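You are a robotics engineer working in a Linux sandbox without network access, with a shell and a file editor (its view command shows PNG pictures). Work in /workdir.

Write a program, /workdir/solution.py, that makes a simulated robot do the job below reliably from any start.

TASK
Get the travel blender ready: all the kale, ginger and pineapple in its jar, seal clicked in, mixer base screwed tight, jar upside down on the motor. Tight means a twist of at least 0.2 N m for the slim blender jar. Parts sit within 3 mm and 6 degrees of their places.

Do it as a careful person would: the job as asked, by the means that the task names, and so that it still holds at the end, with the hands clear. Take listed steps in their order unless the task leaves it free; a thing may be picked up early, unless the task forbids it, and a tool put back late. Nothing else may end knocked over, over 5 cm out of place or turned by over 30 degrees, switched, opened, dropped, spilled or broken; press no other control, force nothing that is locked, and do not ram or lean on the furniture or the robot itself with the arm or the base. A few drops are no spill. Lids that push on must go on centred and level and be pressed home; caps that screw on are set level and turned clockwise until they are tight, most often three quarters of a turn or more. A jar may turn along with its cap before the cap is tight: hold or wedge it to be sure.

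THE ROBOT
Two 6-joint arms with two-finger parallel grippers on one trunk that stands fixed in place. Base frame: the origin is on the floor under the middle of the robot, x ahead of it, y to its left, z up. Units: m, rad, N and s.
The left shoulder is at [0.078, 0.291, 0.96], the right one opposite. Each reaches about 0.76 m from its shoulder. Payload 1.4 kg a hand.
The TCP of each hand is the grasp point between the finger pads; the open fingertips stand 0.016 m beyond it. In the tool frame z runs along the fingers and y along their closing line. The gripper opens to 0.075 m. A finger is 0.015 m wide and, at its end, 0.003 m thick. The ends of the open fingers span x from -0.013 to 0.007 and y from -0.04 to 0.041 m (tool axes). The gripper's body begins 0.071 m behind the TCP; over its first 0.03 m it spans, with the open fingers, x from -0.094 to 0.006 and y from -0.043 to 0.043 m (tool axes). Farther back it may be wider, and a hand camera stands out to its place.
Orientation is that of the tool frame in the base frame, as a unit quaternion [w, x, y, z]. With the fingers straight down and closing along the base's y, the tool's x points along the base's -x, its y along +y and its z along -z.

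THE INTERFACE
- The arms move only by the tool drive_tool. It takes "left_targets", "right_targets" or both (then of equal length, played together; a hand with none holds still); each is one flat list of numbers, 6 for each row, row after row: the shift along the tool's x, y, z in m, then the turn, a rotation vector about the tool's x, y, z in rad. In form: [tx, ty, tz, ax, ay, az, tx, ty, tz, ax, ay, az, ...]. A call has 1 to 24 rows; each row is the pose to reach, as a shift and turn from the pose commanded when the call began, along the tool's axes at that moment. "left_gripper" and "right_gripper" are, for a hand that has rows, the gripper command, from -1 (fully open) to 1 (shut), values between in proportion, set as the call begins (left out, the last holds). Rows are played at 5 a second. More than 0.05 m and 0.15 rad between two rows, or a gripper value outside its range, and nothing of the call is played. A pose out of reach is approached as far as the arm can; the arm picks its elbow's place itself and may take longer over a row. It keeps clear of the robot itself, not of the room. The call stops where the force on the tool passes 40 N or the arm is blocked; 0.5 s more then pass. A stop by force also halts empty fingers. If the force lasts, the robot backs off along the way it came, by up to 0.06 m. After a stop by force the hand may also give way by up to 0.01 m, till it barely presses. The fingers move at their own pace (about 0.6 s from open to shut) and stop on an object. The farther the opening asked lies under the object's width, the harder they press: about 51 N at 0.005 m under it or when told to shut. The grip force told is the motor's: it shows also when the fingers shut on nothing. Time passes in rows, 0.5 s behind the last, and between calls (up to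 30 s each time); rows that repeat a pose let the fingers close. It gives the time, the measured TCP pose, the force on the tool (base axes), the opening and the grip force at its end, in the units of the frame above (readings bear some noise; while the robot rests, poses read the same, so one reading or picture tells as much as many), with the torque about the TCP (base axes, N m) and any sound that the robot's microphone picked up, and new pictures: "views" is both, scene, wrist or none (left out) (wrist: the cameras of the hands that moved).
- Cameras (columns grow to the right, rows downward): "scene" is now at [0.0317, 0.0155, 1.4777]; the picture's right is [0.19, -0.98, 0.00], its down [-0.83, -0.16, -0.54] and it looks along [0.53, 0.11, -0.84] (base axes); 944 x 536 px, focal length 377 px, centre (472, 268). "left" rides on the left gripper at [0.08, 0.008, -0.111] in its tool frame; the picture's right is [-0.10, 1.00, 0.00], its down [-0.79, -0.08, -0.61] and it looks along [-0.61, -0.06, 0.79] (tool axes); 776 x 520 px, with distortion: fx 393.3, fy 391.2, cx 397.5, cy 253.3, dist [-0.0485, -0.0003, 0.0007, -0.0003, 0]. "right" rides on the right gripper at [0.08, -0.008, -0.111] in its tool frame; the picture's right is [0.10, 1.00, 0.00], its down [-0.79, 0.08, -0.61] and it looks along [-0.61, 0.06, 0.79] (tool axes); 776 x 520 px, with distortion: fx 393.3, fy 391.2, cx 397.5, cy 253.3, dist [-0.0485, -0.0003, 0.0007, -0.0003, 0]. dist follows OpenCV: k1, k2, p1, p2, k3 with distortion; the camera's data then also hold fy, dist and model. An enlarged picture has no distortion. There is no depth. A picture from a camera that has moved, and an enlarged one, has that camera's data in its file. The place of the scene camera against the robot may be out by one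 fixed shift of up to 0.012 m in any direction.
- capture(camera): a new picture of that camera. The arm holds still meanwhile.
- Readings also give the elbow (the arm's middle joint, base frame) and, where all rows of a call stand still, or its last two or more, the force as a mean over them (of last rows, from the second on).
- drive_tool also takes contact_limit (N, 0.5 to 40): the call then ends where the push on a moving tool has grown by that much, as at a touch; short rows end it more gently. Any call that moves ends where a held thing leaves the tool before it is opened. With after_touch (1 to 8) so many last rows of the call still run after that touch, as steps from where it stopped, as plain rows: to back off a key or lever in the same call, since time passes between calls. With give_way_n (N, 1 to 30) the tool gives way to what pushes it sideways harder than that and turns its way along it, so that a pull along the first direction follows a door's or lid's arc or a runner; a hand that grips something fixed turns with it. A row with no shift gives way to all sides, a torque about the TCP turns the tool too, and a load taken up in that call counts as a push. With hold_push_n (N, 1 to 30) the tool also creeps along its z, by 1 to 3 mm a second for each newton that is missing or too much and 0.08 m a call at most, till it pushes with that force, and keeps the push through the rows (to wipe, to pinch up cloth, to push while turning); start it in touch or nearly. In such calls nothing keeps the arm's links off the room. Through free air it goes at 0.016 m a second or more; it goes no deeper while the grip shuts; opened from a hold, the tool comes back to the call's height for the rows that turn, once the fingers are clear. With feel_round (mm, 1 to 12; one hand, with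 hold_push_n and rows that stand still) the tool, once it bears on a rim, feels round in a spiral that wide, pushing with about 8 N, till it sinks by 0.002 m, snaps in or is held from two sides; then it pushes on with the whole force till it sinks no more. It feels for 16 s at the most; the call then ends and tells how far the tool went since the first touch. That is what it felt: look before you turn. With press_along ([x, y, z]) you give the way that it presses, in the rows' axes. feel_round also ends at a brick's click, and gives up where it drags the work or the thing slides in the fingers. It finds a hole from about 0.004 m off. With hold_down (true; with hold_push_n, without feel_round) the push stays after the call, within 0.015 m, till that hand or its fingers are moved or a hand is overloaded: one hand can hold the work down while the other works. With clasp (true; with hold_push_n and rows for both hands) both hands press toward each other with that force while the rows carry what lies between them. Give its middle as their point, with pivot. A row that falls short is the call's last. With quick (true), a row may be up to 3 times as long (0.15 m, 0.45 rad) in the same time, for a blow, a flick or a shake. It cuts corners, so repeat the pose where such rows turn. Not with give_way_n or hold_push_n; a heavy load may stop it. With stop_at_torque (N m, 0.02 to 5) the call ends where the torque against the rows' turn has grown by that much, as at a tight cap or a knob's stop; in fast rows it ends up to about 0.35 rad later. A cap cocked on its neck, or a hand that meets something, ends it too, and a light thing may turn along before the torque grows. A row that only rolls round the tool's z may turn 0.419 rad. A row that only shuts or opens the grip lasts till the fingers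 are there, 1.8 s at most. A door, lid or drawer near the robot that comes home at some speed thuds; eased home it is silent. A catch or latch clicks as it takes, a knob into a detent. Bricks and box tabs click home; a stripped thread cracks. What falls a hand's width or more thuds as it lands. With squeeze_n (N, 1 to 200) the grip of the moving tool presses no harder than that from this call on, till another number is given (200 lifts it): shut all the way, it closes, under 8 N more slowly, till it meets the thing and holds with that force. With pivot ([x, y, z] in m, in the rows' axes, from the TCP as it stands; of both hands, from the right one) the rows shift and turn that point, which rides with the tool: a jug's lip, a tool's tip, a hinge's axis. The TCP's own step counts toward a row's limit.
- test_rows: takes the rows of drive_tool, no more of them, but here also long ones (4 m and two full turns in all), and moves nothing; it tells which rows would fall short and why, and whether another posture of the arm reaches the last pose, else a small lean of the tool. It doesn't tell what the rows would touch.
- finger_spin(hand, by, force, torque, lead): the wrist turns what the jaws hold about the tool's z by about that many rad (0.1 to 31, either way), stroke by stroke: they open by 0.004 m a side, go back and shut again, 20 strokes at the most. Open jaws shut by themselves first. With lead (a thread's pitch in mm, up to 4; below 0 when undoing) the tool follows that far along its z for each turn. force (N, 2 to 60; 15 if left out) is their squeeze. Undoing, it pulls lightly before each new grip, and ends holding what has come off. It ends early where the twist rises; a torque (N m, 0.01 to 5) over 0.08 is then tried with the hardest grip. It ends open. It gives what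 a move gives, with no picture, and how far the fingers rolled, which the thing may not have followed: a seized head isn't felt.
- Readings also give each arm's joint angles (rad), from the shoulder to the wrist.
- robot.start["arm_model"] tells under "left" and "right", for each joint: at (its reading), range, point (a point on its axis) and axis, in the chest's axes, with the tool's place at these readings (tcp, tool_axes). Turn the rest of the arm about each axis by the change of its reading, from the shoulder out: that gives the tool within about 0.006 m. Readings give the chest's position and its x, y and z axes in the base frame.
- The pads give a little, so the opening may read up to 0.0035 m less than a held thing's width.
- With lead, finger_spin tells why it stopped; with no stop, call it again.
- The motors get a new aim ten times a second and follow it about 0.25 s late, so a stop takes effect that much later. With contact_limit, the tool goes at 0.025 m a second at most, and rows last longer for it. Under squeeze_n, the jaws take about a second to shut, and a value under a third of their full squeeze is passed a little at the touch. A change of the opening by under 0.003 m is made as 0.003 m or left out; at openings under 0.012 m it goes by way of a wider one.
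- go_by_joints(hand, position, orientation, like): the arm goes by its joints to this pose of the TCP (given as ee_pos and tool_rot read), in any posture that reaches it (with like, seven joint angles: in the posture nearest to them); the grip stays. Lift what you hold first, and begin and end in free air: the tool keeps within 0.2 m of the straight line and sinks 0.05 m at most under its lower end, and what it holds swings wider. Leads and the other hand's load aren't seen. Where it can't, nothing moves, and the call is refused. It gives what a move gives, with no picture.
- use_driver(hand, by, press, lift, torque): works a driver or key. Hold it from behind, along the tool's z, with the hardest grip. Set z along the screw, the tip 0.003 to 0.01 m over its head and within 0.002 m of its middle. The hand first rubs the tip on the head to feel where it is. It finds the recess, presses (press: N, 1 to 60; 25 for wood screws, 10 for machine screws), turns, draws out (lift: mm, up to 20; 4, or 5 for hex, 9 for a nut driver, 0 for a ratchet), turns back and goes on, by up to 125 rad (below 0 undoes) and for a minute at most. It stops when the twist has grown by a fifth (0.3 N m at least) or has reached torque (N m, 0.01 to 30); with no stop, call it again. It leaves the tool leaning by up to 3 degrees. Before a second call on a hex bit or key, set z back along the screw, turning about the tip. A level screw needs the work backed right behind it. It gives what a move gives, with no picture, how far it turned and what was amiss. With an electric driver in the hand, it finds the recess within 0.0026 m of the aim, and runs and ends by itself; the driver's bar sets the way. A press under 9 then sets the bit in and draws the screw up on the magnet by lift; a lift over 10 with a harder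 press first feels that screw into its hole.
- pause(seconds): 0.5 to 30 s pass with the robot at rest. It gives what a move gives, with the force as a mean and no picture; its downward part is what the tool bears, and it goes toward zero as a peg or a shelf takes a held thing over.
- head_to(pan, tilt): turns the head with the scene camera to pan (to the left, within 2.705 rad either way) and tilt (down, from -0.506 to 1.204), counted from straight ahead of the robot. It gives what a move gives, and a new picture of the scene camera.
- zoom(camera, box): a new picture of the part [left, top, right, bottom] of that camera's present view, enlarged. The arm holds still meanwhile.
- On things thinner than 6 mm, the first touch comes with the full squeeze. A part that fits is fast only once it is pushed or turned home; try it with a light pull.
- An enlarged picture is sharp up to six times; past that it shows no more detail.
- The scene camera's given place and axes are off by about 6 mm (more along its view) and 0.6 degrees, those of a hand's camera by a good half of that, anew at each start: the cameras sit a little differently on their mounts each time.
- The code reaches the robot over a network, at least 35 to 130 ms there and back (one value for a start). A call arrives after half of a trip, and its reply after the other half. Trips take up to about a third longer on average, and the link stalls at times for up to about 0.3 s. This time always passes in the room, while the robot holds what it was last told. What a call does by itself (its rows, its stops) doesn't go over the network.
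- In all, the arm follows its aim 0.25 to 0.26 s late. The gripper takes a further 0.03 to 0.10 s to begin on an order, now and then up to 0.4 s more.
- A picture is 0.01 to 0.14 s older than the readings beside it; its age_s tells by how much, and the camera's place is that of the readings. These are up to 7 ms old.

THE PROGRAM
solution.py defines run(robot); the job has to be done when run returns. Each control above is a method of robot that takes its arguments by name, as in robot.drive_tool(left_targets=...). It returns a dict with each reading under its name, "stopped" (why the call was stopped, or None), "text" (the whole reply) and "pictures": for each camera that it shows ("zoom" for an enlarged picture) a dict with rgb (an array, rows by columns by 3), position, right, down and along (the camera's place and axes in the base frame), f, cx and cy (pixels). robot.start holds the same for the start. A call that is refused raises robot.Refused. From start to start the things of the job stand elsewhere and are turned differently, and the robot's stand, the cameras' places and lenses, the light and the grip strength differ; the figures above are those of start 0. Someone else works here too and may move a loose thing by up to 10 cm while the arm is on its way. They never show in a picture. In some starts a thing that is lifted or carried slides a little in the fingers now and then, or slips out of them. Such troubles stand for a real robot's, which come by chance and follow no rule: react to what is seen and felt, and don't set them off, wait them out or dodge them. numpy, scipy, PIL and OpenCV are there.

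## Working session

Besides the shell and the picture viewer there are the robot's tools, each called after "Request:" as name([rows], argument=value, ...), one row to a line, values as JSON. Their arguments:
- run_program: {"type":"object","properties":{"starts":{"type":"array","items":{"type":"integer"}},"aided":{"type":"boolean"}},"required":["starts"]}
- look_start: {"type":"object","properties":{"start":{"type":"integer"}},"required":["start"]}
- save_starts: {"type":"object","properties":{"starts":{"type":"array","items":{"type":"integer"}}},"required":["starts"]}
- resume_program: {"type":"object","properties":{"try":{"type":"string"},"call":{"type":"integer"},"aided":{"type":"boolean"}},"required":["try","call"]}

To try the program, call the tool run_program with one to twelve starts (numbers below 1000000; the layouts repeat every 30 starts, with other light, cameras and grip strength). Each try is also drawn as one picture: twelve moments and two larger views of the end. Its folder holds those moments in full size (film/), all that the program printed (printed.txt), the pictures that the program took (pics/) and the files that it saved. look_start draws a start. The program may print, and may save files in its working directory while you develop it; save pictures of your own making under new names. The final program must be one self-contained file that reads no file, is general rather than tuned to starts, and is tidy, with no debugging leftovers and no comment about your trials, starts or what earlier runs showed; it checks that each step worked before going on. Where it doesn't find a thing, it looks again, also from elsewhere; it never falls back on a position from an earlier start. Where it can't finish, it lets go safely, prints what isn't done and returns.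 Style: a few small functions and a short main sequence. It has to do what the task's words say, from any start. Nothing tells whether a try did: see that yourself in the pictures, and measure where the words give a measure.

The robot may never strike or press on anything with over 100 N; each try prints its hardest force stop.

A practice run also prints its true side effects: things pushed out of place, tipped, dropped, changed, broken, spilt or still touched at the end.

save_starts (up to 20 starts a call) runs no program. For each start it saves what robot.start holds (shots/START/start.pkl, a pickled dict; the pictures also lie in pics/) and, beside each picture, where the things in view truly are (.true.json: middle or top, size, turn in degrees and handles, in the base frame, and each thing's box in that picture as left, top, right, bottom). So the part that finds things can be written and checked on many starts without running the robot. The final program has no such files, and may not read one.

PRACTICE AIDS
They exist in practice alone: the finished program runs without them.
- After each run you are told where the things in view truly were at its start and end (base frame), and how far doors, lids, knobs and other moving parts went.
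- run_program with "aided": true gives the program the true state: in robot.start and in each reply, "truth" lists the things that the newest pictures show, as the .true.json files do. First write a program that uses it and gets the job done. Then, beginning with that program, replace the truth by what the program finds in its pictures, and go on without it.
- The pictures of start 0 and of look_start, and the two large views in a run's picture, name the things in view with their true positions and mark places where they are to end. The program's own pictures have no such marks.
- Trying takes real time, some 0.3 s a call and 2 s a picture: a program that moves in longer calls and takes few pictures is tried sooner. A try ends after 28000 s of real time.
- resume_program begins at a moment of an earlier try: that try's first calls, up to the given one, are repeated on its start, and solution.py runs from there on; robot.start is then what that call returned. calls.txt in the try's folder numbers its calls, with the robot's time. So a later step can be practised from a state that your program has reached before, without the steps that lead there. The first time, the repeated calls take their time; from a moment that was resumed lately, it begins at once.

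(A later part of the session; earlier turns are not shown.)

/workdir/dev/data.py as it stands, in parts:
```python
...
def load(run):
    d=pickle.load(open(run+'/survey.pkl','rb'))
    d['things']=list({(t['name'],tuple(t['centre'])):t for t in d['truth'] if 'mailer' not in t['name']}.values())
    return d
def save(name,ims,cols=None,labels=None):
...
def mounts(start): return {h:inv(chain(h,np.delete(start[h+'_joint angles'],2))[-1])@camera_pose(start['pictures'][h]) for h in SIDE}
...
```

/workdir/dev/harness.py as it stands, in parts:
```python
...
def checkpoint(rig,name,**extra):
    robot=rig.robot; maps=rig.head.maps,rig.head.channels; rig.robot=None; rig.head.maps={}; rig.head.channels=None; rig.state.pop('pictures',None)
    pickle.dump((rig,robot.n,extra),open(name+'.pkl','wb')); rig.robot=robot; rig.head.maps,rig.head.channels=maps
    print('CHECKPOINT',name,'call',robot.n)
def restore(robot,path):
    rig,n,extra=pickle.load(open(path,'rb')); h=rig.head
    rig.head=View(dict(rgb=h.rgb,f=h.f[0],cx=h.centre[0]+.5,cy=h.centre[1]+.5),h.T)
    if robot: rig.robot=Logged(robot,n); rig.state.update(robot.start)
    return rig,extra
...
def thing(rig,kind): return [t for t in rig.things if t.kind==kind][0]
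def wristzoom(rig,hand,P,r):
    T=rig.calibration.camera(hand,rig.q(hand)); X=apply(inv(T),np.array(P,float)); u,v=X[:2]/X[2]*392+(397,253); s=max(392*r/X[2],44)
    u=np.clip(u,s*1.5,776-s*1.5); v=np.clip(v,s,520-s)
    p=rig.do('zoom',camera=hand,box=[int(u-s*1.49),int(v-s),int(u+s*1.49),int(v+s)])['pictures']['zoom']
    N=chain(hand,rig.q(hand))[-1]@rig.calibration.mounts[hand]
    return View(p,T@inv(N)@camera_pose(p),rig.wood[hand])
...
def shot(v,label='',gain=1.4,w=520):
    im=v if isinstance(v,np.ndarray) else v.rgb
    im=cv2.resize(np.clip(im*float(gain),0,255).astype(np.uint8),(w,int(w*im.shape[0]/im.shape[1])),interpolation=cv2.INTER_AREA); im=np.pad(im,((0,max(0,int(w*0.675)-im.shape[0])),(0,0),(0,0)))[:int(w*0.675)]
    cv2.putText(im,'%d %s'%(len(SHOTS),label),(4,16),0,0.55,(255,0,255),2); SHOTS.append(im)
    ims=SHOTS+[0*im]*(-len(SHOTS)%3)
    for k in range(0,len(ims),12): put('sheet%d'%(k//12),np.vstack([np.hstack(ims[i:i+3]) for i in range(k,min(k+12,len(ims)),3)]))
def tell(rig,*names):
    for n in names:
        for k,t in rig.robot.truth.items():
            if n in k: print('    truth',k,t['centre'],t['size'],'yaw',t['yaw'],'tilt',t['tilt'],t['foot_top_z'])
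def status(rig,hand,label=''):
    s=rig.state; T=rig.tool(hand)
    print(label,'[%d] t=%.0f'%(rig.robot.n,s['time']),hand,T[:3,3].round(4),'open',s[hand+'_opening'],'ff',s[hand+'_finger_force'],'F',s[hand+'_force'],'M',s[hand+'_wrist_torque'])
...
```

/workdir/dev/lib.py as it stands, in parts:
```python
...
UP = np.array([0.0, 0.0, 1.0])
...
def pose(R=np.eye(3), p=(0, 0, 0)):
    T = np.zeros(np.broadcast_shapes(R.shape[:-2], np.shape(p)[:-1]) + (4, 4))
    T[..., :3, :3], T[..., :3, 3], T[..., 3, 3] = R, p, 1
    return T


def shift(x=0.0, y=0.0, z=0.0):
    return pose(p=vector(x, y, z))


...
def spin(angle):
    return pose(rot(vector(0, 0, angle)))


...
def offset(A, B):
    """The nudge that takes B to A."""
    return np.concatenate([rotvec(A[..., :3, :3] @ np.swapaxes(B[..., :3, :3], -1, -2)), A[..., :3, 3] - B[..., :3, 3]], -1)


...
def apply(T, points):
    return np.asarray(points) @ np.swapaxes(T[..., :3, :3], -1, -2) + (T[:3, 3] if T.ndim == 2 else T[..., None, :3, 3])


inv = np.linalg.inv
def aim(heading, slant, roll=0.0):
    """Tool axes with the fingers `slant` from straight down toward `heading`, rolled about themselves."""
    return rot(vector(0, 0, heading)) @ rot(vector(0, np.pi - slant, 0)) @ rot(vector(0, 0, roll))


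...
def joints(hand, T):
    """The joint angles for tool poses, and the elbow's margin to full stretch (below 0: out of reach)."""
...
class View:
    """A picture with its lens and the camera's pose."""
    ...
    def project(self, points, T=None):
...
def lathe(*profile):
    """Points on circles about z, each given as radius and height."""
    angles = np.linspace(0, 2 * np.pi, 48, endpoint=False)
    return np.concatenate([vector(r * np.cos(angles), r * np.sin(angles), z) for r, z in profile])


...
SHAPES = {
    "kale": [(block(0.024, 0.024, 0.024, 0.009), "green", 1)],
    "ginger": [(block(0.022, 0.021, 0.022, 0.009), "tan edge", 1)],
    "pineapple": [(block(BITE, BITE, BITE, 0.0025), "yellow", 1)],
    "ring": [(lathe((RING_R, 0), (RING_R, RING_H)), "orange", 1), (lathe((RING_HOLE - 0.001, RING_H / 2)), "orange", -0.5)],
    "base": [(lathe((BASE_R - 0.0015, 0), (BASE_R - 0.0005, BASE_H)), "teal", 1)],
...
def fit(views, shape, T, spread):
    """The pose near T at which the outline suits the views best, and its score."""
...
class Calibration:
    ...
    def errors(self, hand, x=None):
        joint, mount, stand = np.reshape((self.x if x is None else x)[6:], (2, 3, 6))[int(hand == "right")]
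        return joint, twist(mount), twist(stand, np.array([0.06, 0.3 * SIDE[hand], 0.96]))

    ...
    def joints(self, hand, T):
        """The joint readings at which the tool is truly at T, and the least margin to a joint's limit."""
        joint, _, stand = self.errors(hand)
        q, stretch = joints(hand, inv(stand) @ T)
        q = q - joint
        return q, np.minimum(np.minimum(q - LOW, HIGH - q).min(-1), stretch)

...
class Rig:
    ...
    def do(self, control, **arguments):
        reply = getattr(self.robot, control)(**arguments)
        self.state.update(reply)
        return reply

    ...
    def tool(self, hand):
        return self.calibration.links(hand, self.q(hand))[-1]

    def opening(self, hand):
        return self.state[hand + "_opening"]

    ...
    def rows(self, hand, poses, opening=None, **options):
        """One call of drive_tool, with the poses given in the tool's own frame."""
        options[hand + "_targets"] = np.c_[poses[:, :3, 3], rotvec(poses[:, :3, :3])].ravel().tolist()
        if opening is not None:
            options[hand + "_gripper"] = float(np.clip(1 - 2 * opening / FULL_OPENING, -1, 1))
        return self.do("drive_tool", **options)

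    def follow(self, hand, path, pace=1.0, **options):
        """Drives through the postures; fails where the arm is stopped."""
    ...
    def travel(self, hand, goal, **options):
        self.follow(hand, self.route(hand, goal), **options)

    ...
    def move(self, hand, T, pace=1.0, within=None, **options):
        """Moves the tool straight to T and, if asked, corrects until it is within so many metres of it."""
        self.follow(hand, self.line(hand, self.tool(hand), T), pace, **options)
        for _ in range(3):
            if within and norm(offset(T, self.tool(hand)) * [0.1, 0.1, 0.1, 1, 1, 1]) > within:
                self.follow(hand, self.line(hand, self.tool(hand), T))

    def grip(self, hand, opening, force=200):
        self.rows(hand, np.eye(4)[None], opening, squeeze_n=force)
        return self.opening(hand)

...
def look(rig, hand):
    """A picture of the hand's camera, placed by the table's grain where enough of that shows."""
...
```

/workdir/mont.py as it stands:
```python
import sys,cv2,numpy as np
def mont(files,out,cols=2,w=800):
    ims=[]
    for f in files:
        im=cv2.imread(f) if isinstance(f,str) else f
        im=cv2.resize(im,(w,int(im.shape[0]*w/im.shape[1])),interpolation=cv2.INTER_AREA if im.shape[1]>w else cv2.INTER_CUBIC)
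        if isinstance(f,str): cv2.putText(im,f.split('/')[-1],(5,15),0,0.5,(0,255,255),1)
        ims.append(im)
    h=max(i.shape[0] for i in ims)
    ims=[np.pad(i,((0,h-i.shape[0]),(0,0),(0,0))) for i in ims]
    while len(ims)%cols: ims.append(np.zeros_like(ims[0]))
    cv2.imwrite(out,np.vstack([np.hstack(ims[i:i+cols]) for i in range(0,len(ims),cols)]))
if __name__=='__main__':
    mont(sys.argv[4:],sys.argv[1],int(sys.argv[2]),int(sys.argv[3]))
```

View /workdir/runs/018_start62/film.png

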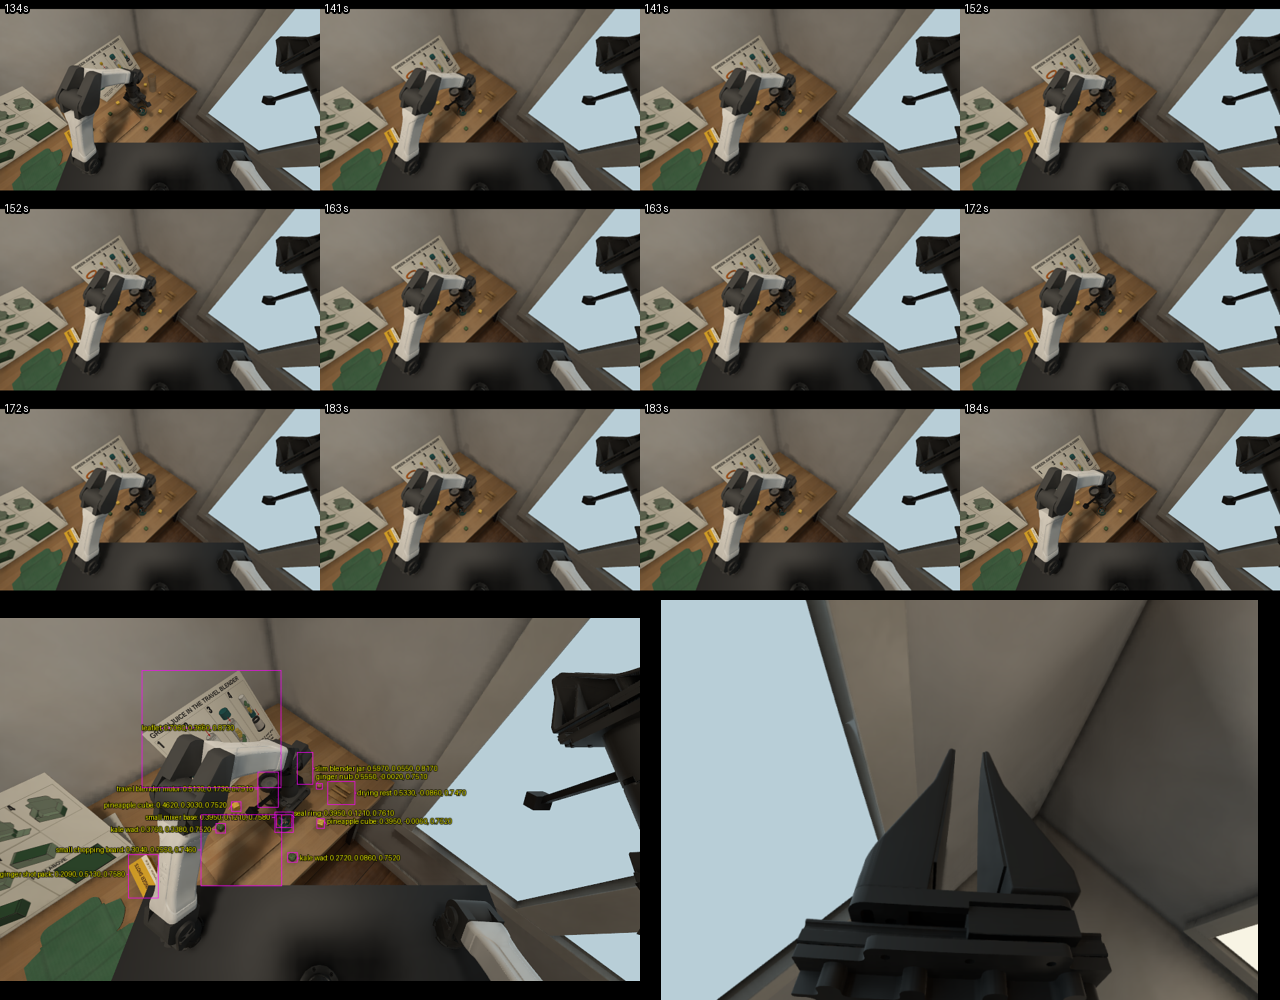

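```bash
cd /workdir; ls runs/018_start62/pics | head -30; python3 mont.py pics/m.png 2 776 $(ls runs/018_start62/pics/*zoom.png | sed -n '1p;2p;4p;5p')
```

```text
114_zoom.json
114_zoom.png
123_zoom.json
123_zoom.png
126_zoom.json
126_zoom.png
128_zoom.json
128_zoom.png
136_zoom.json
136_zoom.png
138_zoom.json
138_zoom.png
140_zoom.json
140_zoom.png
148_zoom.json
148_zoom.png
151_zoom.json
151_zoom.png
153_zoom.json
153_zoom.png
```

View /workdir/pics/m.png

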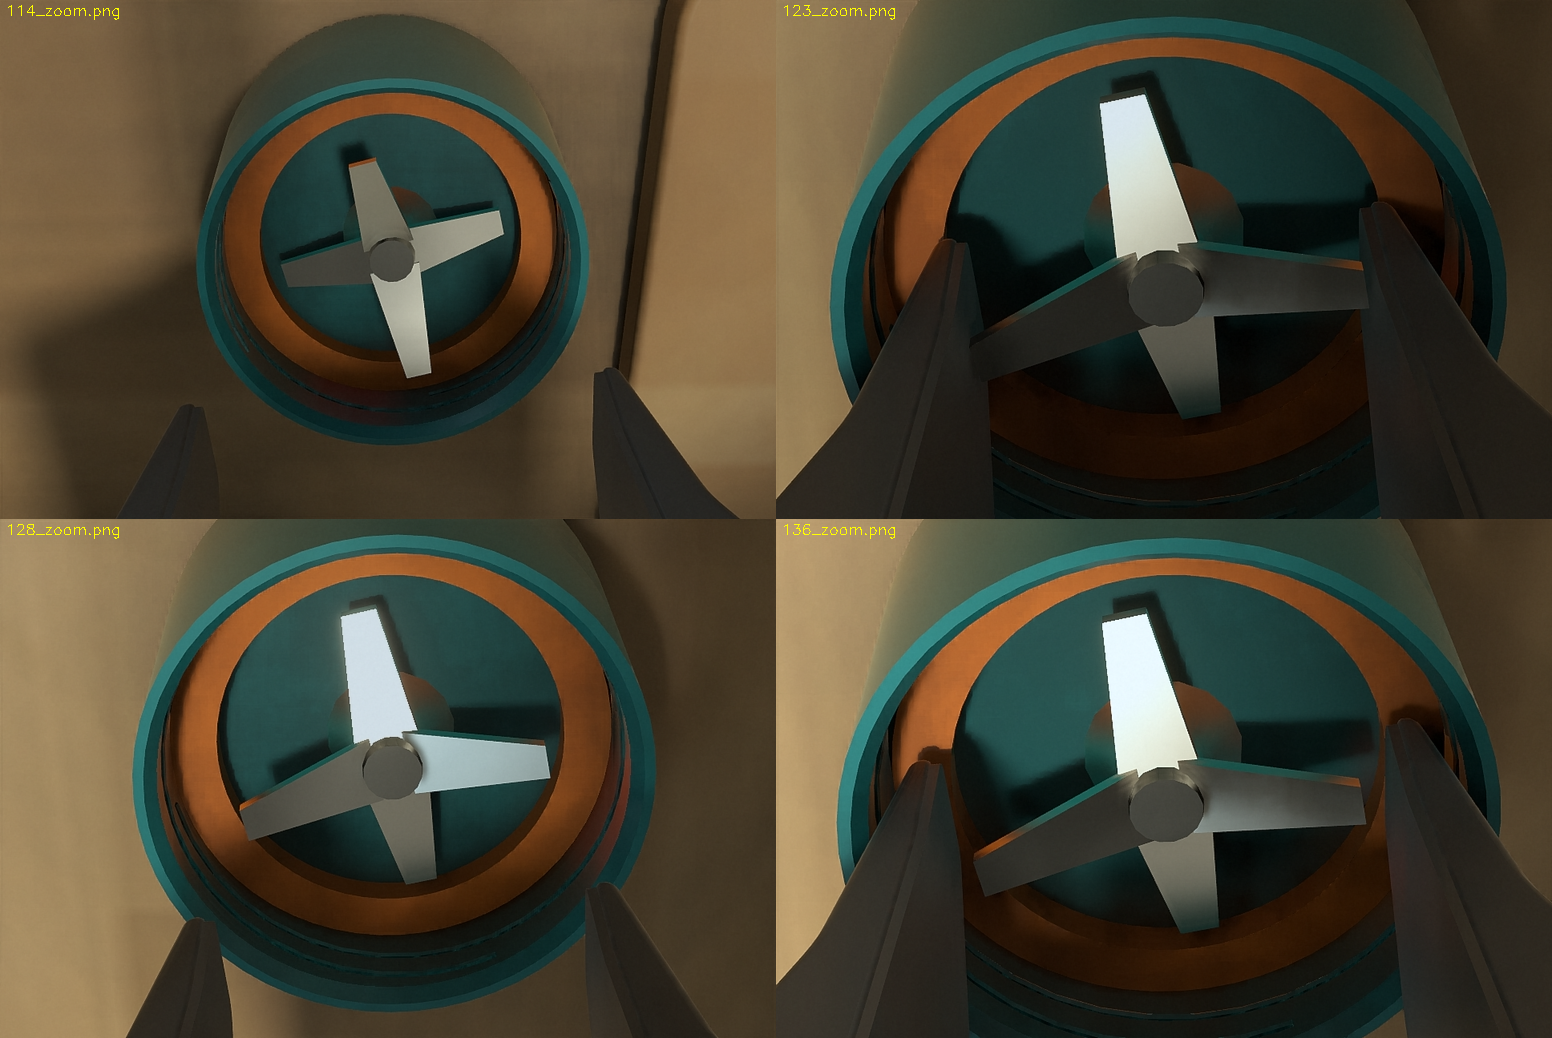

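```bash
cd /workdir/dev; cat > t_x.py <<'E'
from harness import *
import json,data
rig,_=restore(None,'../runs/016_start62/tucked.pkl'); base=thing(rig,'base')
ims=[]
for n,p in (('136',(0.3874,0.1213,0.7781)),('123',(0.3873,0.1205,0.776))):
    j=json.load(open(f'../runs/018_start62/pics/{n}_zoom.json')); print({k:j[k] for k in j if k in('f','cx','cy','position','along')})
    j['rgb']=cv2.imread(f'../runs/018_start62/pics/{n}_zoom.png')[...,::-1].copy()
    T=pose(aim(-0.67,0),p); C=T@rig.calibration.mounts['left']@rig.calibration.errors('left')[1]
    v=View(j,C,rig.wood['left']); im=np.clip(v.rgb*2.0,0,255).astype(np.uint8)
    s,B=fit([v],[(lathe((0.0297,0.036)),'edge',1),(lathe((0.02,0.023)),'orange',-1)],base.T,[0.02,0.02,0,.002,.002,.002]); print(s,offset(B,base.T),'tip in base',apply(inv(B)@T,[[0,0,0.016]]))
    for r,z,c in ((0.0297,0.036,(255,0,255)),(0.0275,0.036,(255,0,255)),(0.02,0.023,(255,255,0)),(0.02,0.019,(0,255,0)),(0.0075,0.018,(255,0,0)),(0.003,0.03,(255,0,0))):
        for u in v.project(apply(B,lathe((r,z)))): cv2.circle(im,tuple(np.int32(u)),2,c,-1)
    op=0.0419 if n=='136' else 0.0368
    for s in (-1,1):
        for d in (0,0.005,0.01,0.015,0.02):
            for x in (0.005,-0.005): cv2.circle(im,tuple(np.int32(v.project(apply(T,np.array([x,s*op/2,0.016-d]))))),2,(0,255,255),-1)
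    ims.append(im)
data.save('m',ims)
E
python3 t_x.py
```

```text
{'position': [0.3322, 0.1714, 0.8893], 'along': [0.4697, -0.4338, -0.7689], 'f': 1528.4, 'cx': 352.4, 'cy': 438.4}
0.42116183 [ 0.021  0.022  0.    -0.002  0.002 -0.002] tip in base [[ 0.001 -0.001  0.024]]
{'position': [0.3331, 0.1709, 0.887], 'along': [0.4617, -0.4426, -0.7687], 'f': 1528.4, 'cx': 352.4, 'cy': 438.4}
0.3700311 [ 0.015  0.014 -0.    -0.002  0.001 -0.003] tip in base [[ 0.001 -0.001  0.023]]
```

View /workdir/pics/m.png

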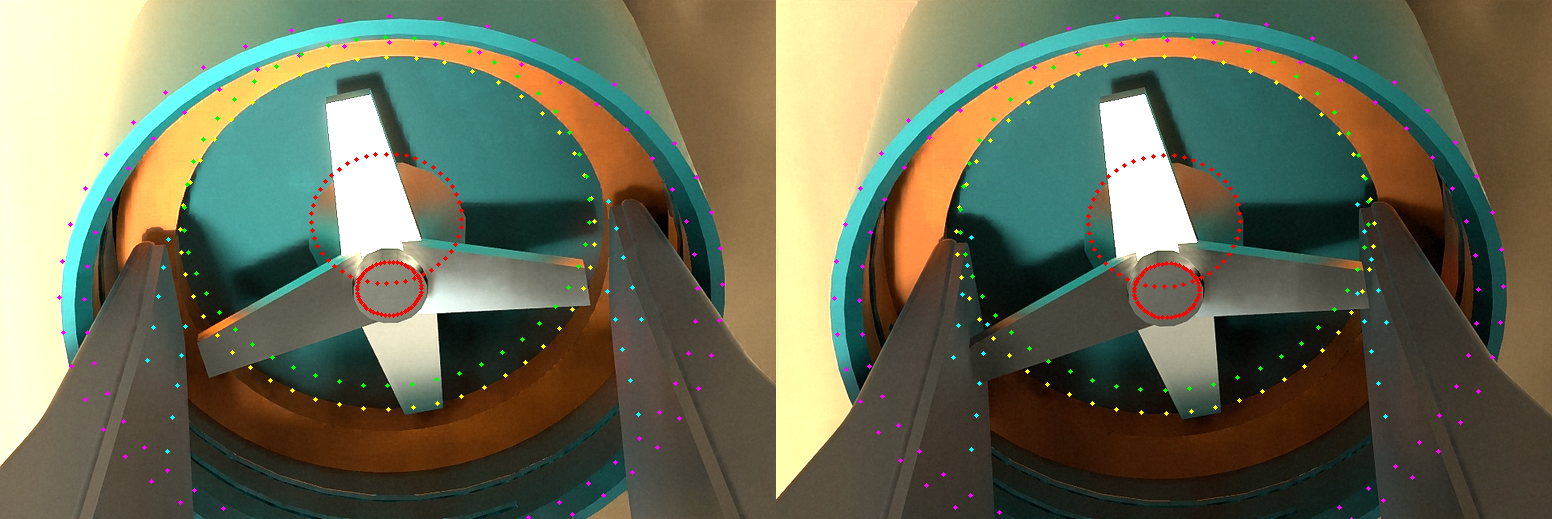

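```bash
cd /workdir; cat > solution.py <<'E'
import sys; sys.path.insert(0,'/workdir/dev')
from harness import *
def run(robot):
    rig,_=restore(robot,'/workdir/runs/017_start62/pressed.pkl' if robot.start['time']>150 else '/workdir/runs/016_start62/tucked.pkl')
    base=thing(rig,'base'); h='left'
    R=aim(-0.67,0.0)
    top=lambda z: pose(R,base.at+[0,0,0.036+z])@shift(z=-0.016)
    rig.move(h,top(0.04),opening=0.075); rig.move(h,top(-0.02),0.5,0.001); rig.grip(h,0,20); status(rig,h,'grip'); rig.move(h,top(0.15))
    rig.follow(h,[np.array([0.5,-0.3,1.4,-0.9,1.57,0])]); rig.do('pause',seconds=1)
    P=apply(rig.tool(h),[0,0,0.01]); shot(wristzoom(rig,h,P,0.04),'flipped'); tell(rig,'seal','mixer')
E
```

```text
(no output)
```

Request:
resume_program(try="017_start62", call=107, aided=true)

```text
start 62: the program ran to its end; ended at 177 s after 10 calls; force stops 0; side effects: tb base is still touched; picture: runs/019_start62/film.png
truly, at the start (base frame, m): small mixer base middle [0.399, 0.115, 0.758], turned 58.0 degrees; pineapple cube middle [0.462, 0.303, 0.752], turned -144.0 degrees; pineapple cube middle [0.395, -0.006, 0.752], turned 71.0 degrees; pineapple cube middle [0.634, 0.114, 0.752], turned 177.0 degrees; ginger nub middle [0.555, -0.002, 0.751], turned 91.0 degrees; kale wad middle [0.264, 0.431, 0.752], turned -174.0 degrees; kale wad middle [0.272, 0.086, 0.752], turned 51.0 degrees; kale wad middle [0.376, 0.338, 0.752], turned -30.0 degrees; seal ring middle [0.532, -0.086, 0.757], turned -38.0 degrees; slim blender jar middle [0.597, 0.055, 0.817], turned 122.0 degrees; small chopping board middle [0.304, 0.255, 0.746], turned -45.0 degrees; travel blender motor middle [0.513, 0.173, 0.791], turned -45.0 degrees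; drying rest middle [0.532, -0.086, 0.747], turned -38.0 degrees
truly, at the end (base frame, m): small mixer base middle [0.268, 0.183, 1.613], turned 53.0 degrees; pineapple cube middle [0.462, 0.303, 0.752], turned -144.0 degrees; pineapple cube middle [0.395, -0.006, 0.752], turned 71.0 degrees; pineapple cube middle [0.634, 0.114, 0.752], turned 177.0 degrees; ginger nub middle [0.555, -0.002, 0.751], turned 91.0 degrees; kale wad middle [0.264, 0.431, 0.752], turned -174.0 degrees; kale wad middle [0.272, 0.086, 0.752], turned 51.0 degrees; kale wad middle [0.376, 0.338, 0.752], turned -30.0 degrees; seal ring middle [0.268, 0.184, 1.589], turned 120.0 degrees; slim blender jar middle [0.597, 0.055, 0.817], turned 122.0 degrees
grip [112] t=166 left [0.3876 0.1203 0.7725] open 0.0592 ff 19.5 F [0.3, 0.2, 0.4] M [0.0, -0.05, 0.03]
    truth seal ring [0.268, 0.184, 1.589] [0.054, 0.052, 0.004] yaw 120.0 tilt 145 [1.566, 1.612]
    truth small mixer base [0.268, 0.183, 1.613] [0.06, 0.06, 0.036] yaw 53.0 tilt 166 [1.589, 1.638]
```

Request:
resume_program(try="016_start62", call=89, aided=true)

```text
start 62: the program ran to its end; ended at 152 s after 8 calls; force stops 0; side effects: tb base is still touched; picture: runs/020_start62/film.png
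truly, at the start (base frame, m): small mixer base middle [0.399, 0.115, 0.758], turned 58.0 degrees; pineapple cube middle [0.462, 0.303, 0.752], turned -144.0 degrees; pineapple cube middle [0.395, -0.006, 0.752], turned 71.0 degrees; pineapple cube middle [0.634, 0.114, 0.752], turned 177.0 degrees; ginger nub middle [0.555, -0.002, 0.751], turned 91.0 degrees; kale wad middle [0.264, 0.431, 0.752], turned -174.0 degrees; kale wad middle [0.272, 0.086, 0.752], turned 51.0 degrees; kale wad middle [0.376, 0.338, 0.752], turned -30.0 degrees; seal ring middle [0.532, -0.086, 0.757], turned -38.0 degrees; slim blender jar middle [0.597, 0.055, 0.817], turned 122.0 degrees; small chopping board middle [0.304, 0.255, 0.746], turned -45.0 degrees; travel blender motor middle [0.513, 0.173, 0.791], turned -45.0 degrees; drying rest middle [0.532, -0.086, 0.747], turned -38.0 degrees
truly, at the end (base frame, m): small mixer base middle [0.276, 0.177, 1.615], turned 52.0 degrees; pineapple cube middle [0.462, 0.303, 0.752], turned -144.0 degrees; pineapple cube middle [0.395, -0.006, 0.752], turned 71.0 degrees; pineapple cube middle [0.634, 0.114, 0.752], turned 177.0 degrees; ginger nub middle [0.555, -0.002, 0.751], turned 91.0 degrees; kale wad middle [0.264, 0.431, 0.752], turned -174.0 degrees; kale wad middle [0.272, 0.086, 0.752], turned 51.0 degrees; kale wad middle [0.376, 0.338, 0.752], turned -30.0 degrees; seal ring middle [0.275, 0.178, 1.59], turned 119.0 degrees; slim blender jar middle [0.597, 0.055, 0.817], turned 122.0 degrees
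grip [92] t=141 left [0.3877 0.1212 0.7717] open 0.0592 ff 18.8 F [0.7, 0.0, 0.6] M [0.01, 0.0, -0.03]
    truth seal ring [0.275, 0.178, 1.59] [0.054, 0.052, 0.004] yaw 119.0 tilt 146 [1.568, 1.612]
    truth small mixer base [0.276, 0.177, 1.615] [0.06, 0.06, 0.036] yaw 52.0 tilt 165 [1.589, 1.64]
```

```bash
cd /workdir; cat > solution.py <<'E'
import sys; sys.path.insert(0,'/workdir/dev')
from harness import *
def run(robot):
    rig,_=restore(robot,'/workdir/runs/012_start62/cal.pkl')
    base=thing(rig,'base'); h='left'
    R=aim(-0.55-np.pi/4,0.0)
    top=lambda z: pose(R,base.at+[0,0,0.036+z])@shift(z=-0.016)
    rig.travel(h,rig.calibration.joints(h,top(0.03))[0]); look(rig,h)
    for op in (0.066,0.047,0.044,0.041,0.038,0.035,0.032,0.028):
        rig.grip(h,op); rig.move(h,top(0.003),0.5,0.0007)
        if op>0.06: rig.grip(h,0.056)
        for F in (6,):
            r=rig.rows(h,np.tile(np.eye(4),(20,1,1)),hold_push_n=F); print(rig.opening(h),'depth',apply(inv(base.T)@rig.tool(h),[0,0,0.016]),rig.state['left_force'])
            if op in (0.041,0.035,0.028): shot(wristzoom(rig,h,apply(rig.tool(h),[0,0,0.016]),0.025),'pressed',2)
        rig.move(h,top(0.01))
E
```

```text
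(no output)
```

Request:
resume_program(try="012_start62", call=44, aided=true)

```text
start 62: the program ran to its end; ended at 165 s after 58 calls; force stops 0; side effects: none; picture: runs/021_start62/film.png
truly, at the start (base frame, m): small mixer base middle [0.399, 0.115, 0.758], turned 58.0 degrees; pineapple cube middle [0.462, 0.303, 0.752], turned -144.0 degrees; pineapple cube middle [0.395, -0.006, 0.752], turned 71.0 degrees; pineapple cube middle [0.634, 0.114, 0.752], turned 177.0 degrees; ginger nub middle [0.555, -0.002, 0.751], turned 91.0 degrees; kale wad middle [0.264, 0.431, 0.752], turned -174.0 degrees; kale wad middle [0.272, 0.086, 0.752], turned 51.0 degrees; kale wad middle [0.376, 0.338, 0.752], turned -30.0 degrees; seal ring middle [0.532, -0.086, 0.757], turned -38.0 degrees; slim blender jar middle [0.597, 0.055, 0.817], turned 122.0 degrees; small chopping board middle [0.304, 0.255, 0.746], turned -45.0 degrees; travel blender motor middle [0.513, 0.173, 0.791], turned -45.0 degrees; drying rest middle [0.532, -0.086, 0.747], turned -38.0 degrees
truly, at the end (base frame, m): small mixer base middle [0.401, 0.115, 0.758], turned 59.0 degrees; pineapple cube middle [0.462, 0.303, 0.752], turned -144.0 degrees; pineapple cube middle [0.395, -0.006, 0.752], turned 71.0 degrees; ginger nub middle [0.555, -0.002, 0.751], turned 91.0 degrees; kale wad middle [0.272, 0.086, 0.752], turned 51.0 degrees; seal ring middle [0.532, -0.086, 0.757], turned -38.0 degrees; slim blender jar middle [0.597, 0.055, 0.817], turned 122.0 degrees; travel blender motor middle [0.513, 0.173, 0.791], turned -45.0 degrees; small chopping board middle [0.304, 0.255, 0.746], turned -45.0 degrees; drying rest middle [0.532, -0.086, 0.747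], turned -38.0 degrees; leaflet middle [0.706, 0.366, 0.873], turned -31.0 degrees; ginger shot pack middle [0.209, 0.513, 0.758], turned 43.0 degrees
0.056 depth [-0.0001 -0.0014  0.0324] [-1.2, -0.1, 7.7]
0.047 depth [ 0.0047 -0.0008  0.0308] [-0.1, 0.0, 7.4]
0.0438 depth [0.0008 0.0006 0.0245] [-0.3, -0.3, 6.7]
0.0406 depth [ 0.0004 -0.0001  0.022 ] [0.2, 0.0, 7.7]
0.0378 depth [0.0002 0.0009 0.0199] [1.0, -0.9, 7.9]
0.0346 depth [0.0005 0.     0.0186] [0.8, -0.7, 8.4]
0.0317 depth [ 0.0015 -0.0006  0.0179] [-1.3, 1.0, 6.8]
0.0282 depth [0.001  0.0004 0.0159] [0.0, -0.8, 7.2]
```

View /workdir/runs/021_start62/sheet0.png

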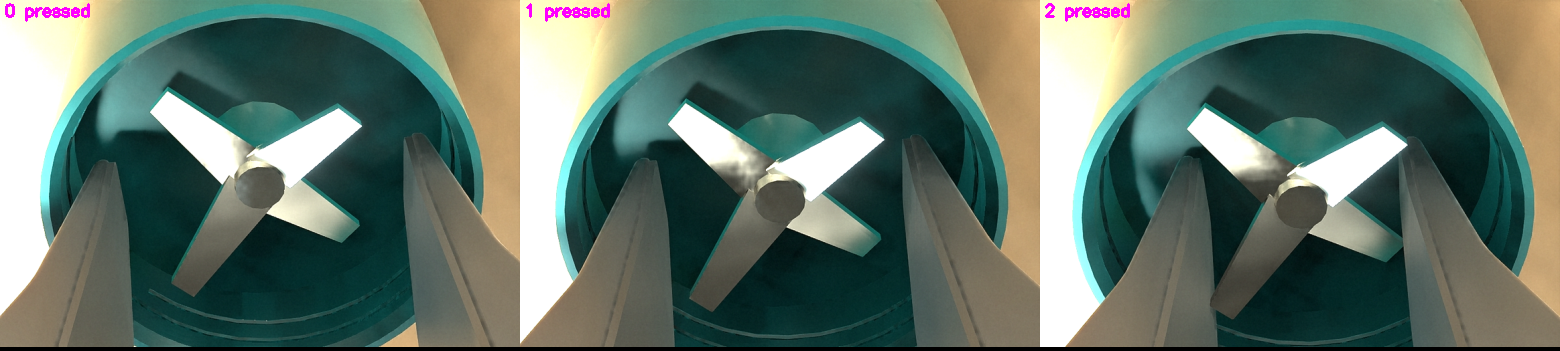

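```bash
cd /workdir; cat > solution.py <<'E'
import sys; sys.path.insert(0,'/workdir/dev')
from harness import *
def run(robot):
    rig,_=restore(robot,'/workdir/runs/012_start62/cal.pkl')
    base=thing(rig,'base'); h='left'; H=-0.55-np.pi/4
    def top(z,s=0,dx=0): return pose(aim(H,s),base.at+[-dx*np.cos(H),-dx*np.sin(H),0.036+z])@shift(x=-0.005,z=-0.016)
    rig.travel(h,rig.calibration.joints(h,top(0.03))[0])
    for op,s,dx in ((0.059,0,0.005),(0.04,0,0.009),(0.04,0,0.012),(0.036,0,0.012),(0.036,0,0.015),(0.04,0.2,0.006),(0.04,0.2,0.009),(0.036,0.2,0.012),(0.04,0.4,0.002),(0.04,0.4,0.005),(0.037,0.4,0.007),(0.043,0.3,0.005)):
        rig.move(h,top(0.02,s,dx),opening=op); v=look(rig,h); sc,base.T=fit([v],[(lathe((0.0297,0.036)),'edge',1)]+SHAPES['base'],base.T,[0,0,0,.002,.002,0])
        rig.move(h,top(0.002,s,dx),0.5,0.0007)
        r=rig.rows(h,np.tile(np.eye(4),(20,1,1)),hold_push_n=5,press_along=(rig.tool(h)[:3,:3].T@-UP).tolist()); c=apply(rig.tool(h),[0.005,0,0.016])-base.at
        print(op,s,dx,'->',rig.opening(h),'corner',spin(-H)[:3,:3]@c,rig.state['left_force'],base.at)
        rig.move(h,top(0.01,s,dx))
E
```

```text
(no output)
```

Request:
resume_program(try="012_start62", call=44)

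```text
start 62: the program ran to its end; ended at 215 s after 93 calls; force stops 0; side effects: tb base is still touched; picture: runs/022_start62/film.png
truly, at the start (base frame, m): small mixer base middle [0.399, 0.115, 0.758], turned 58.0 degrees; pineapple cube middle [0.462, 0.303, 0.752], turned -144.0 degrees; pineapple cube middle [0.395, -0.006, 0.752], turned 71.0 degrees; pineapple cube middle [0.634, 0.114, 0.752], turned 177.0 degrees; ginger nub middle [0.555, -0.002, 0.751], turned 91.0 degrees; kale wad middle [0.264, 0.431, 0.752], turned -174.0 degrees; kale wad middle [0.272, 0.086, 0.752], turned 51.0 degrees; kale wad middle [0.376, 0.338, 0.752], turned -30.0 degrees; seal ring middle [0.532, -0.086, 0.757], turned -38.0 degrees; slim blender jar middle [0.597, 0.055, 0.817], turned 122.0 degrees; small chopping board middle [0.304, 0.255, 0.746], turned -45.0 degrees; travel blender motor middle [0.513, 0.173, 0.791], turned -45.0 degrees; drying rest middle [0.532, -0.086, 0.747], turned -38.0 degrees
truly, at the end (base frame, m): small mixer base middle [0.395, 0.127, 0.781], turned 58.0 degrees; pineapple cube middle [0.395, -0.006, 0.752], turned 71.0 degrees; pineapple cube middle [0.634, 0.114, 0.752], turned 177.0 degrees; ginger nub middle [0.555, -0.002, 0.751], turned 91.0 degrees; kale wad middle [0.264, 0.431, 0.752], turned -174.0 degrees; kale wad middle [0.272, 0.086, 0.752], turned 51.0 degrees; kale wad middle [0.376, 0.338, 0.752], turned -30.0 degrees; seal ring middle [0.532, -0.086, 0.757], turned -38.0 degrees; slim blender jar middle [0.597, 0.055, 0.817], turned 122.0 degrees; travel blender motor middle [0.513, 0.173, 0.791], turned -45.0 degrees; small chopping board middle [0.304, 0.255, 0.746],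 turned -45.0 degrees; drying rest middle [0.532, -0.086, 0.747], turned -38.0 degrees; leaflet middle [0.706, 0.366, 0.873], turned -31.0 degrees; ginger shot pack middle [0.209, 0.513, 0.758], turned 43.0 degrees
0.059 0 0.005 -> 0.0589 corner [-0.0063 -0.0004  0.0323] [-0.4, -1.1, 7.2] [0.3912 0.117  0.74  ]
0.04 0 0.009 -> 0.0397 corner [-0.0103  0.0007  0.0167] [-0.8, 0.4, 5.2] [0.3914 0.1167 0.74  ]
0.04 0 0.012 -> 0.0394 corner [-0.0124  0.0003  0.0158] [0.9, -0.8, 5.9] [0.392  0.1167 0.74  ]
0.036 0 0.012 -> 0.0346 corner [-0.0115  0.0006  0.0145] [0.3, 0.5, 6.9] [0.3924 0.1177 0.74  ]
0.036 0 0.015 -> 0.0346 corner [-0.0148  0.0011  0.0144] [1.0, -0.5, 6.0] [0.3923 0.1177 0.74  ]
0.04 0.2 0.006 -> 0.0394 corner [-0.0059  0.0007  0.0146] [-1.4, 0.9, 6.3] [0.3928 0.1174 0.74  ]
0.04 0.2 0.009 -> 0.039 corner [-0.009   0.0013  0.0149] [-1.3, 0.5, 6.5] [0.3935 0.1179 0.74  ]
0.036 0.2 0.012 -> 0.0349 corner [-0.0111  0.0006  0.0149] [0.2, 0.8, 7.1] [0.3895 0.12   0.74  ]
0.04 0.4 0.002 -> 0.04 corner [-0.0014  0.0007  0.0154] [-0.6, 0.6, 5.6] [0.3909 0.1209 0.74  ]
0.04 0.4 0.005 -> 0.0397 corner [-0.003   0.0012  0.0171] [0.1, -0.1, 6.4] [0.3915 0.1218 0.74  ]
0.037 0.4 0.007 -> 0.0365 corner [-0.0059 -0.0001  0.0161] [-1.9, 0.8, 6.3] [0.3902 0.1248 0.74  ]
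0.043 0.3 0.005 -> 0.0419 corner [-0.0035  0.0003  0.0172] [-0.1, -0.2, 7.3] [0.3908 0.1249 0.74  ]
```

```bash
cd /workdir; cat > solution.py <<'E'
import sys; sys.path.insert(0,'/workdir/dev')
from harness import *
def run(robot):
    rig,_=restore(robot,'/workdir/runs/016_start62/tucked.pkl')
    base=thing(rig,'base'); h='left'; H=-0.67
    def top(z,s=0,dx=0): return pose(aim(H,s),base.at+[-dx*np.cos(H),-dx*np.sin(H),0.036+z])@shift(x=-0.005,z=-0.016)
    for op,s,dx in ((0.041,0.22,0.007),):
        rig.move(h,top(0.04,s,dx),opening=op)
        rig.move(h,top(0.002,s,dx),0.5,0.0007)
        for F in (5,10,16,24):
            r=rig.rows(h,np.tile(np.eye(4),(16,1,1)),hold_push_n=F,press_along=(rig.tool(h)[:3,:3].T@-UP).tolist()); c=apply(rig.tool(h),[0.005,0,0.016])-base.at
            print(F,'->',rig.opening(h),'corner',spin(-H)[:3,:3]@c,rig.state['left_force'],set(r)-set(robot.start))
            shot(wristzoom(rig,h,base.at+0.03*UP,0.03),'pressed'); tell(rig,'seal')
        rig.move(h,top(0.03,s,dx),opening=0.0378)
        shot(wristzoom(rig,h,base.at+0.03*UP,0.03),'up'); tell(rig,'seal','mixer')
    checkpoint(rig,'pressed')
E
```

```text
(no output)
```

Request:
resume_program(try="016_start62", call=89, aided=true)

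```text
start 62: the program ran to its end; ended at 158 s after 14 calls; force stops 0; side effects: none; picture: runs/023_start62/film.png
truly, at the start (base frame, m): small mixer base middle [0.399, 0.115, 0.758], turned 58.0 degrees; pineapple cube middle [0.462, 0.303, 0.752], turned -144.0 degrees; pineapple cube middle [0.395, -0.006, 0.752], turned 71.0 degrees; pineapple cube middle [0.634, 0.114, 0.752], turned 177.0 degrees; ginger nub middle [0.555, -0.002, 0.751], turned 91.0 degrees; kale wad middle [0.264, 0.431, 0.752], turned -174.0 degrees; kale wad middle [0.272, 0.086, 0.752], turned 51.0 degrees; kale wad middle [0.376, 0.338, 0.752], turned -30.0 degrees; seal ring middle [0.532, -0.086, 0.757], turned -38.0 degrees; slim blender jar middle [0.597, 0.055, 0.817], turned 122.0 degrees; small chopping board middle [0.304, 0.255, 0.746], turned -45.0 degrees; travel blender motor middle [0.513, 0.173, 0.791], turned -45.0 degrees; drying rest middle [0.532, -0.086, 0.747], turned -38.0 degrees
truly, at the end (base frame, m): small mixer base middle [0.395, 0.119, 0.758], turned 59.0 degrees; pineapple cube middle [0.462, 0.303, 0.752], turned -144.0 degrees; pineapple cube middle [0.395, -0.006, 0.752], turned 71.0 degrees; pineapple cube middle [0.634, 0.114, 0.752], turned 177.0 degrees; ginger nub middle [0.555, -0.002, 0.751], turned 91.0 degrees; kale wad middle [0.264, 0.431, 0.752], turned -174.0 degrees; kale wad middle [0.272, 0.086, 0.752], turned 51.0 degrees; kale wad middle [0.376, 0.338, 0.752], turned -30.0 degrees; seal ring middle [0.395, 0.119, 0.76], turned -14.0 degrees; slim blender jar middle [0.597, 0.055, 0.817], turned 122.0 degrees; travel blender motor middle [0.513, 0.173, 0.791], turned -45.0 degrees; small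 chopping board middle [0.304, 0.255, 0.746], turned -45.0 degrees; drying rest middle [0.533, -0.086, 0.747], turned -38.0 degrees; leaflet middle [0.706, 0.366, 0.873], turned -31.0 degrees; ginger shot pack middle [0.209, 0.513, 0.758], turned 43.0 degrees
5 -> 0.041 corner [-0.0066  0.0011  0.0199] [-0.6, 0.4, 6.6] {'left_mean force', "left joints allow a turn about the tool's z of", 'right_mean force'}
    truth seal ring [0.394, 0.119, 0.761] [0.054, 0.052, 0.004] yaw -14.0 tilt 0 [0.759, 0.763]
  [96] drive_tool {'hold_push_n': 10, 'press_along': [0.21892912682331797, -0.001371039397519001, 0.9757398001923208]} -> None heard: snap
10 -> 0.0406 corner [-0.0067  0.0011  0.0186] [-0.9, 0.4, 10.9] {'heard', 'left_mean force', "left joints allow a turn about the tool's z of", 'right_mean force'}
    truth seal ring [0.394, 0.119, 0.76] [0.054, 0.052, 0.004] yaw -14.0 tilt 0 [0.758, 0.762]
16 -> 0.0406 corner [-0.0065  0.0011  0.018 ] [-1.7, -0.8, 17.3] {'left_mean force', "left joints allow a turn about the tool's z of", 'right_mean force'}
    truth seal ring [0.394, 0.119, 0.76] [0.054, 0.052, 0.004] yaw -14.0 tilt 0 [0.758, 0.762]
24 -> 0.0406 corner [-0.0065  0.0011  0.0166] [-1.7, 0.6, 28.0] {'left_mean force', "left joints allow a turn about the tool's z of", 'right_mean force'}
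    truth seal ring [0.395, 0.119, 0.76] [0.054, 0.052, 0.004] yaw -14.0 tilt 0 [0.758, 0.762]
    truth seal ring [0.395, 0.119, 0.76] [0.054, 0.052, 0.004] yaw -14.0 tilt 0 [0.758, 0.762]
    truth small mixer base [0.395, 0.119, 0.758] [0.06, 0.06, 0.036] yaw 59.0 tilt 0 [0.74, 0.776]
CHECKPOINT pressed call 103
```

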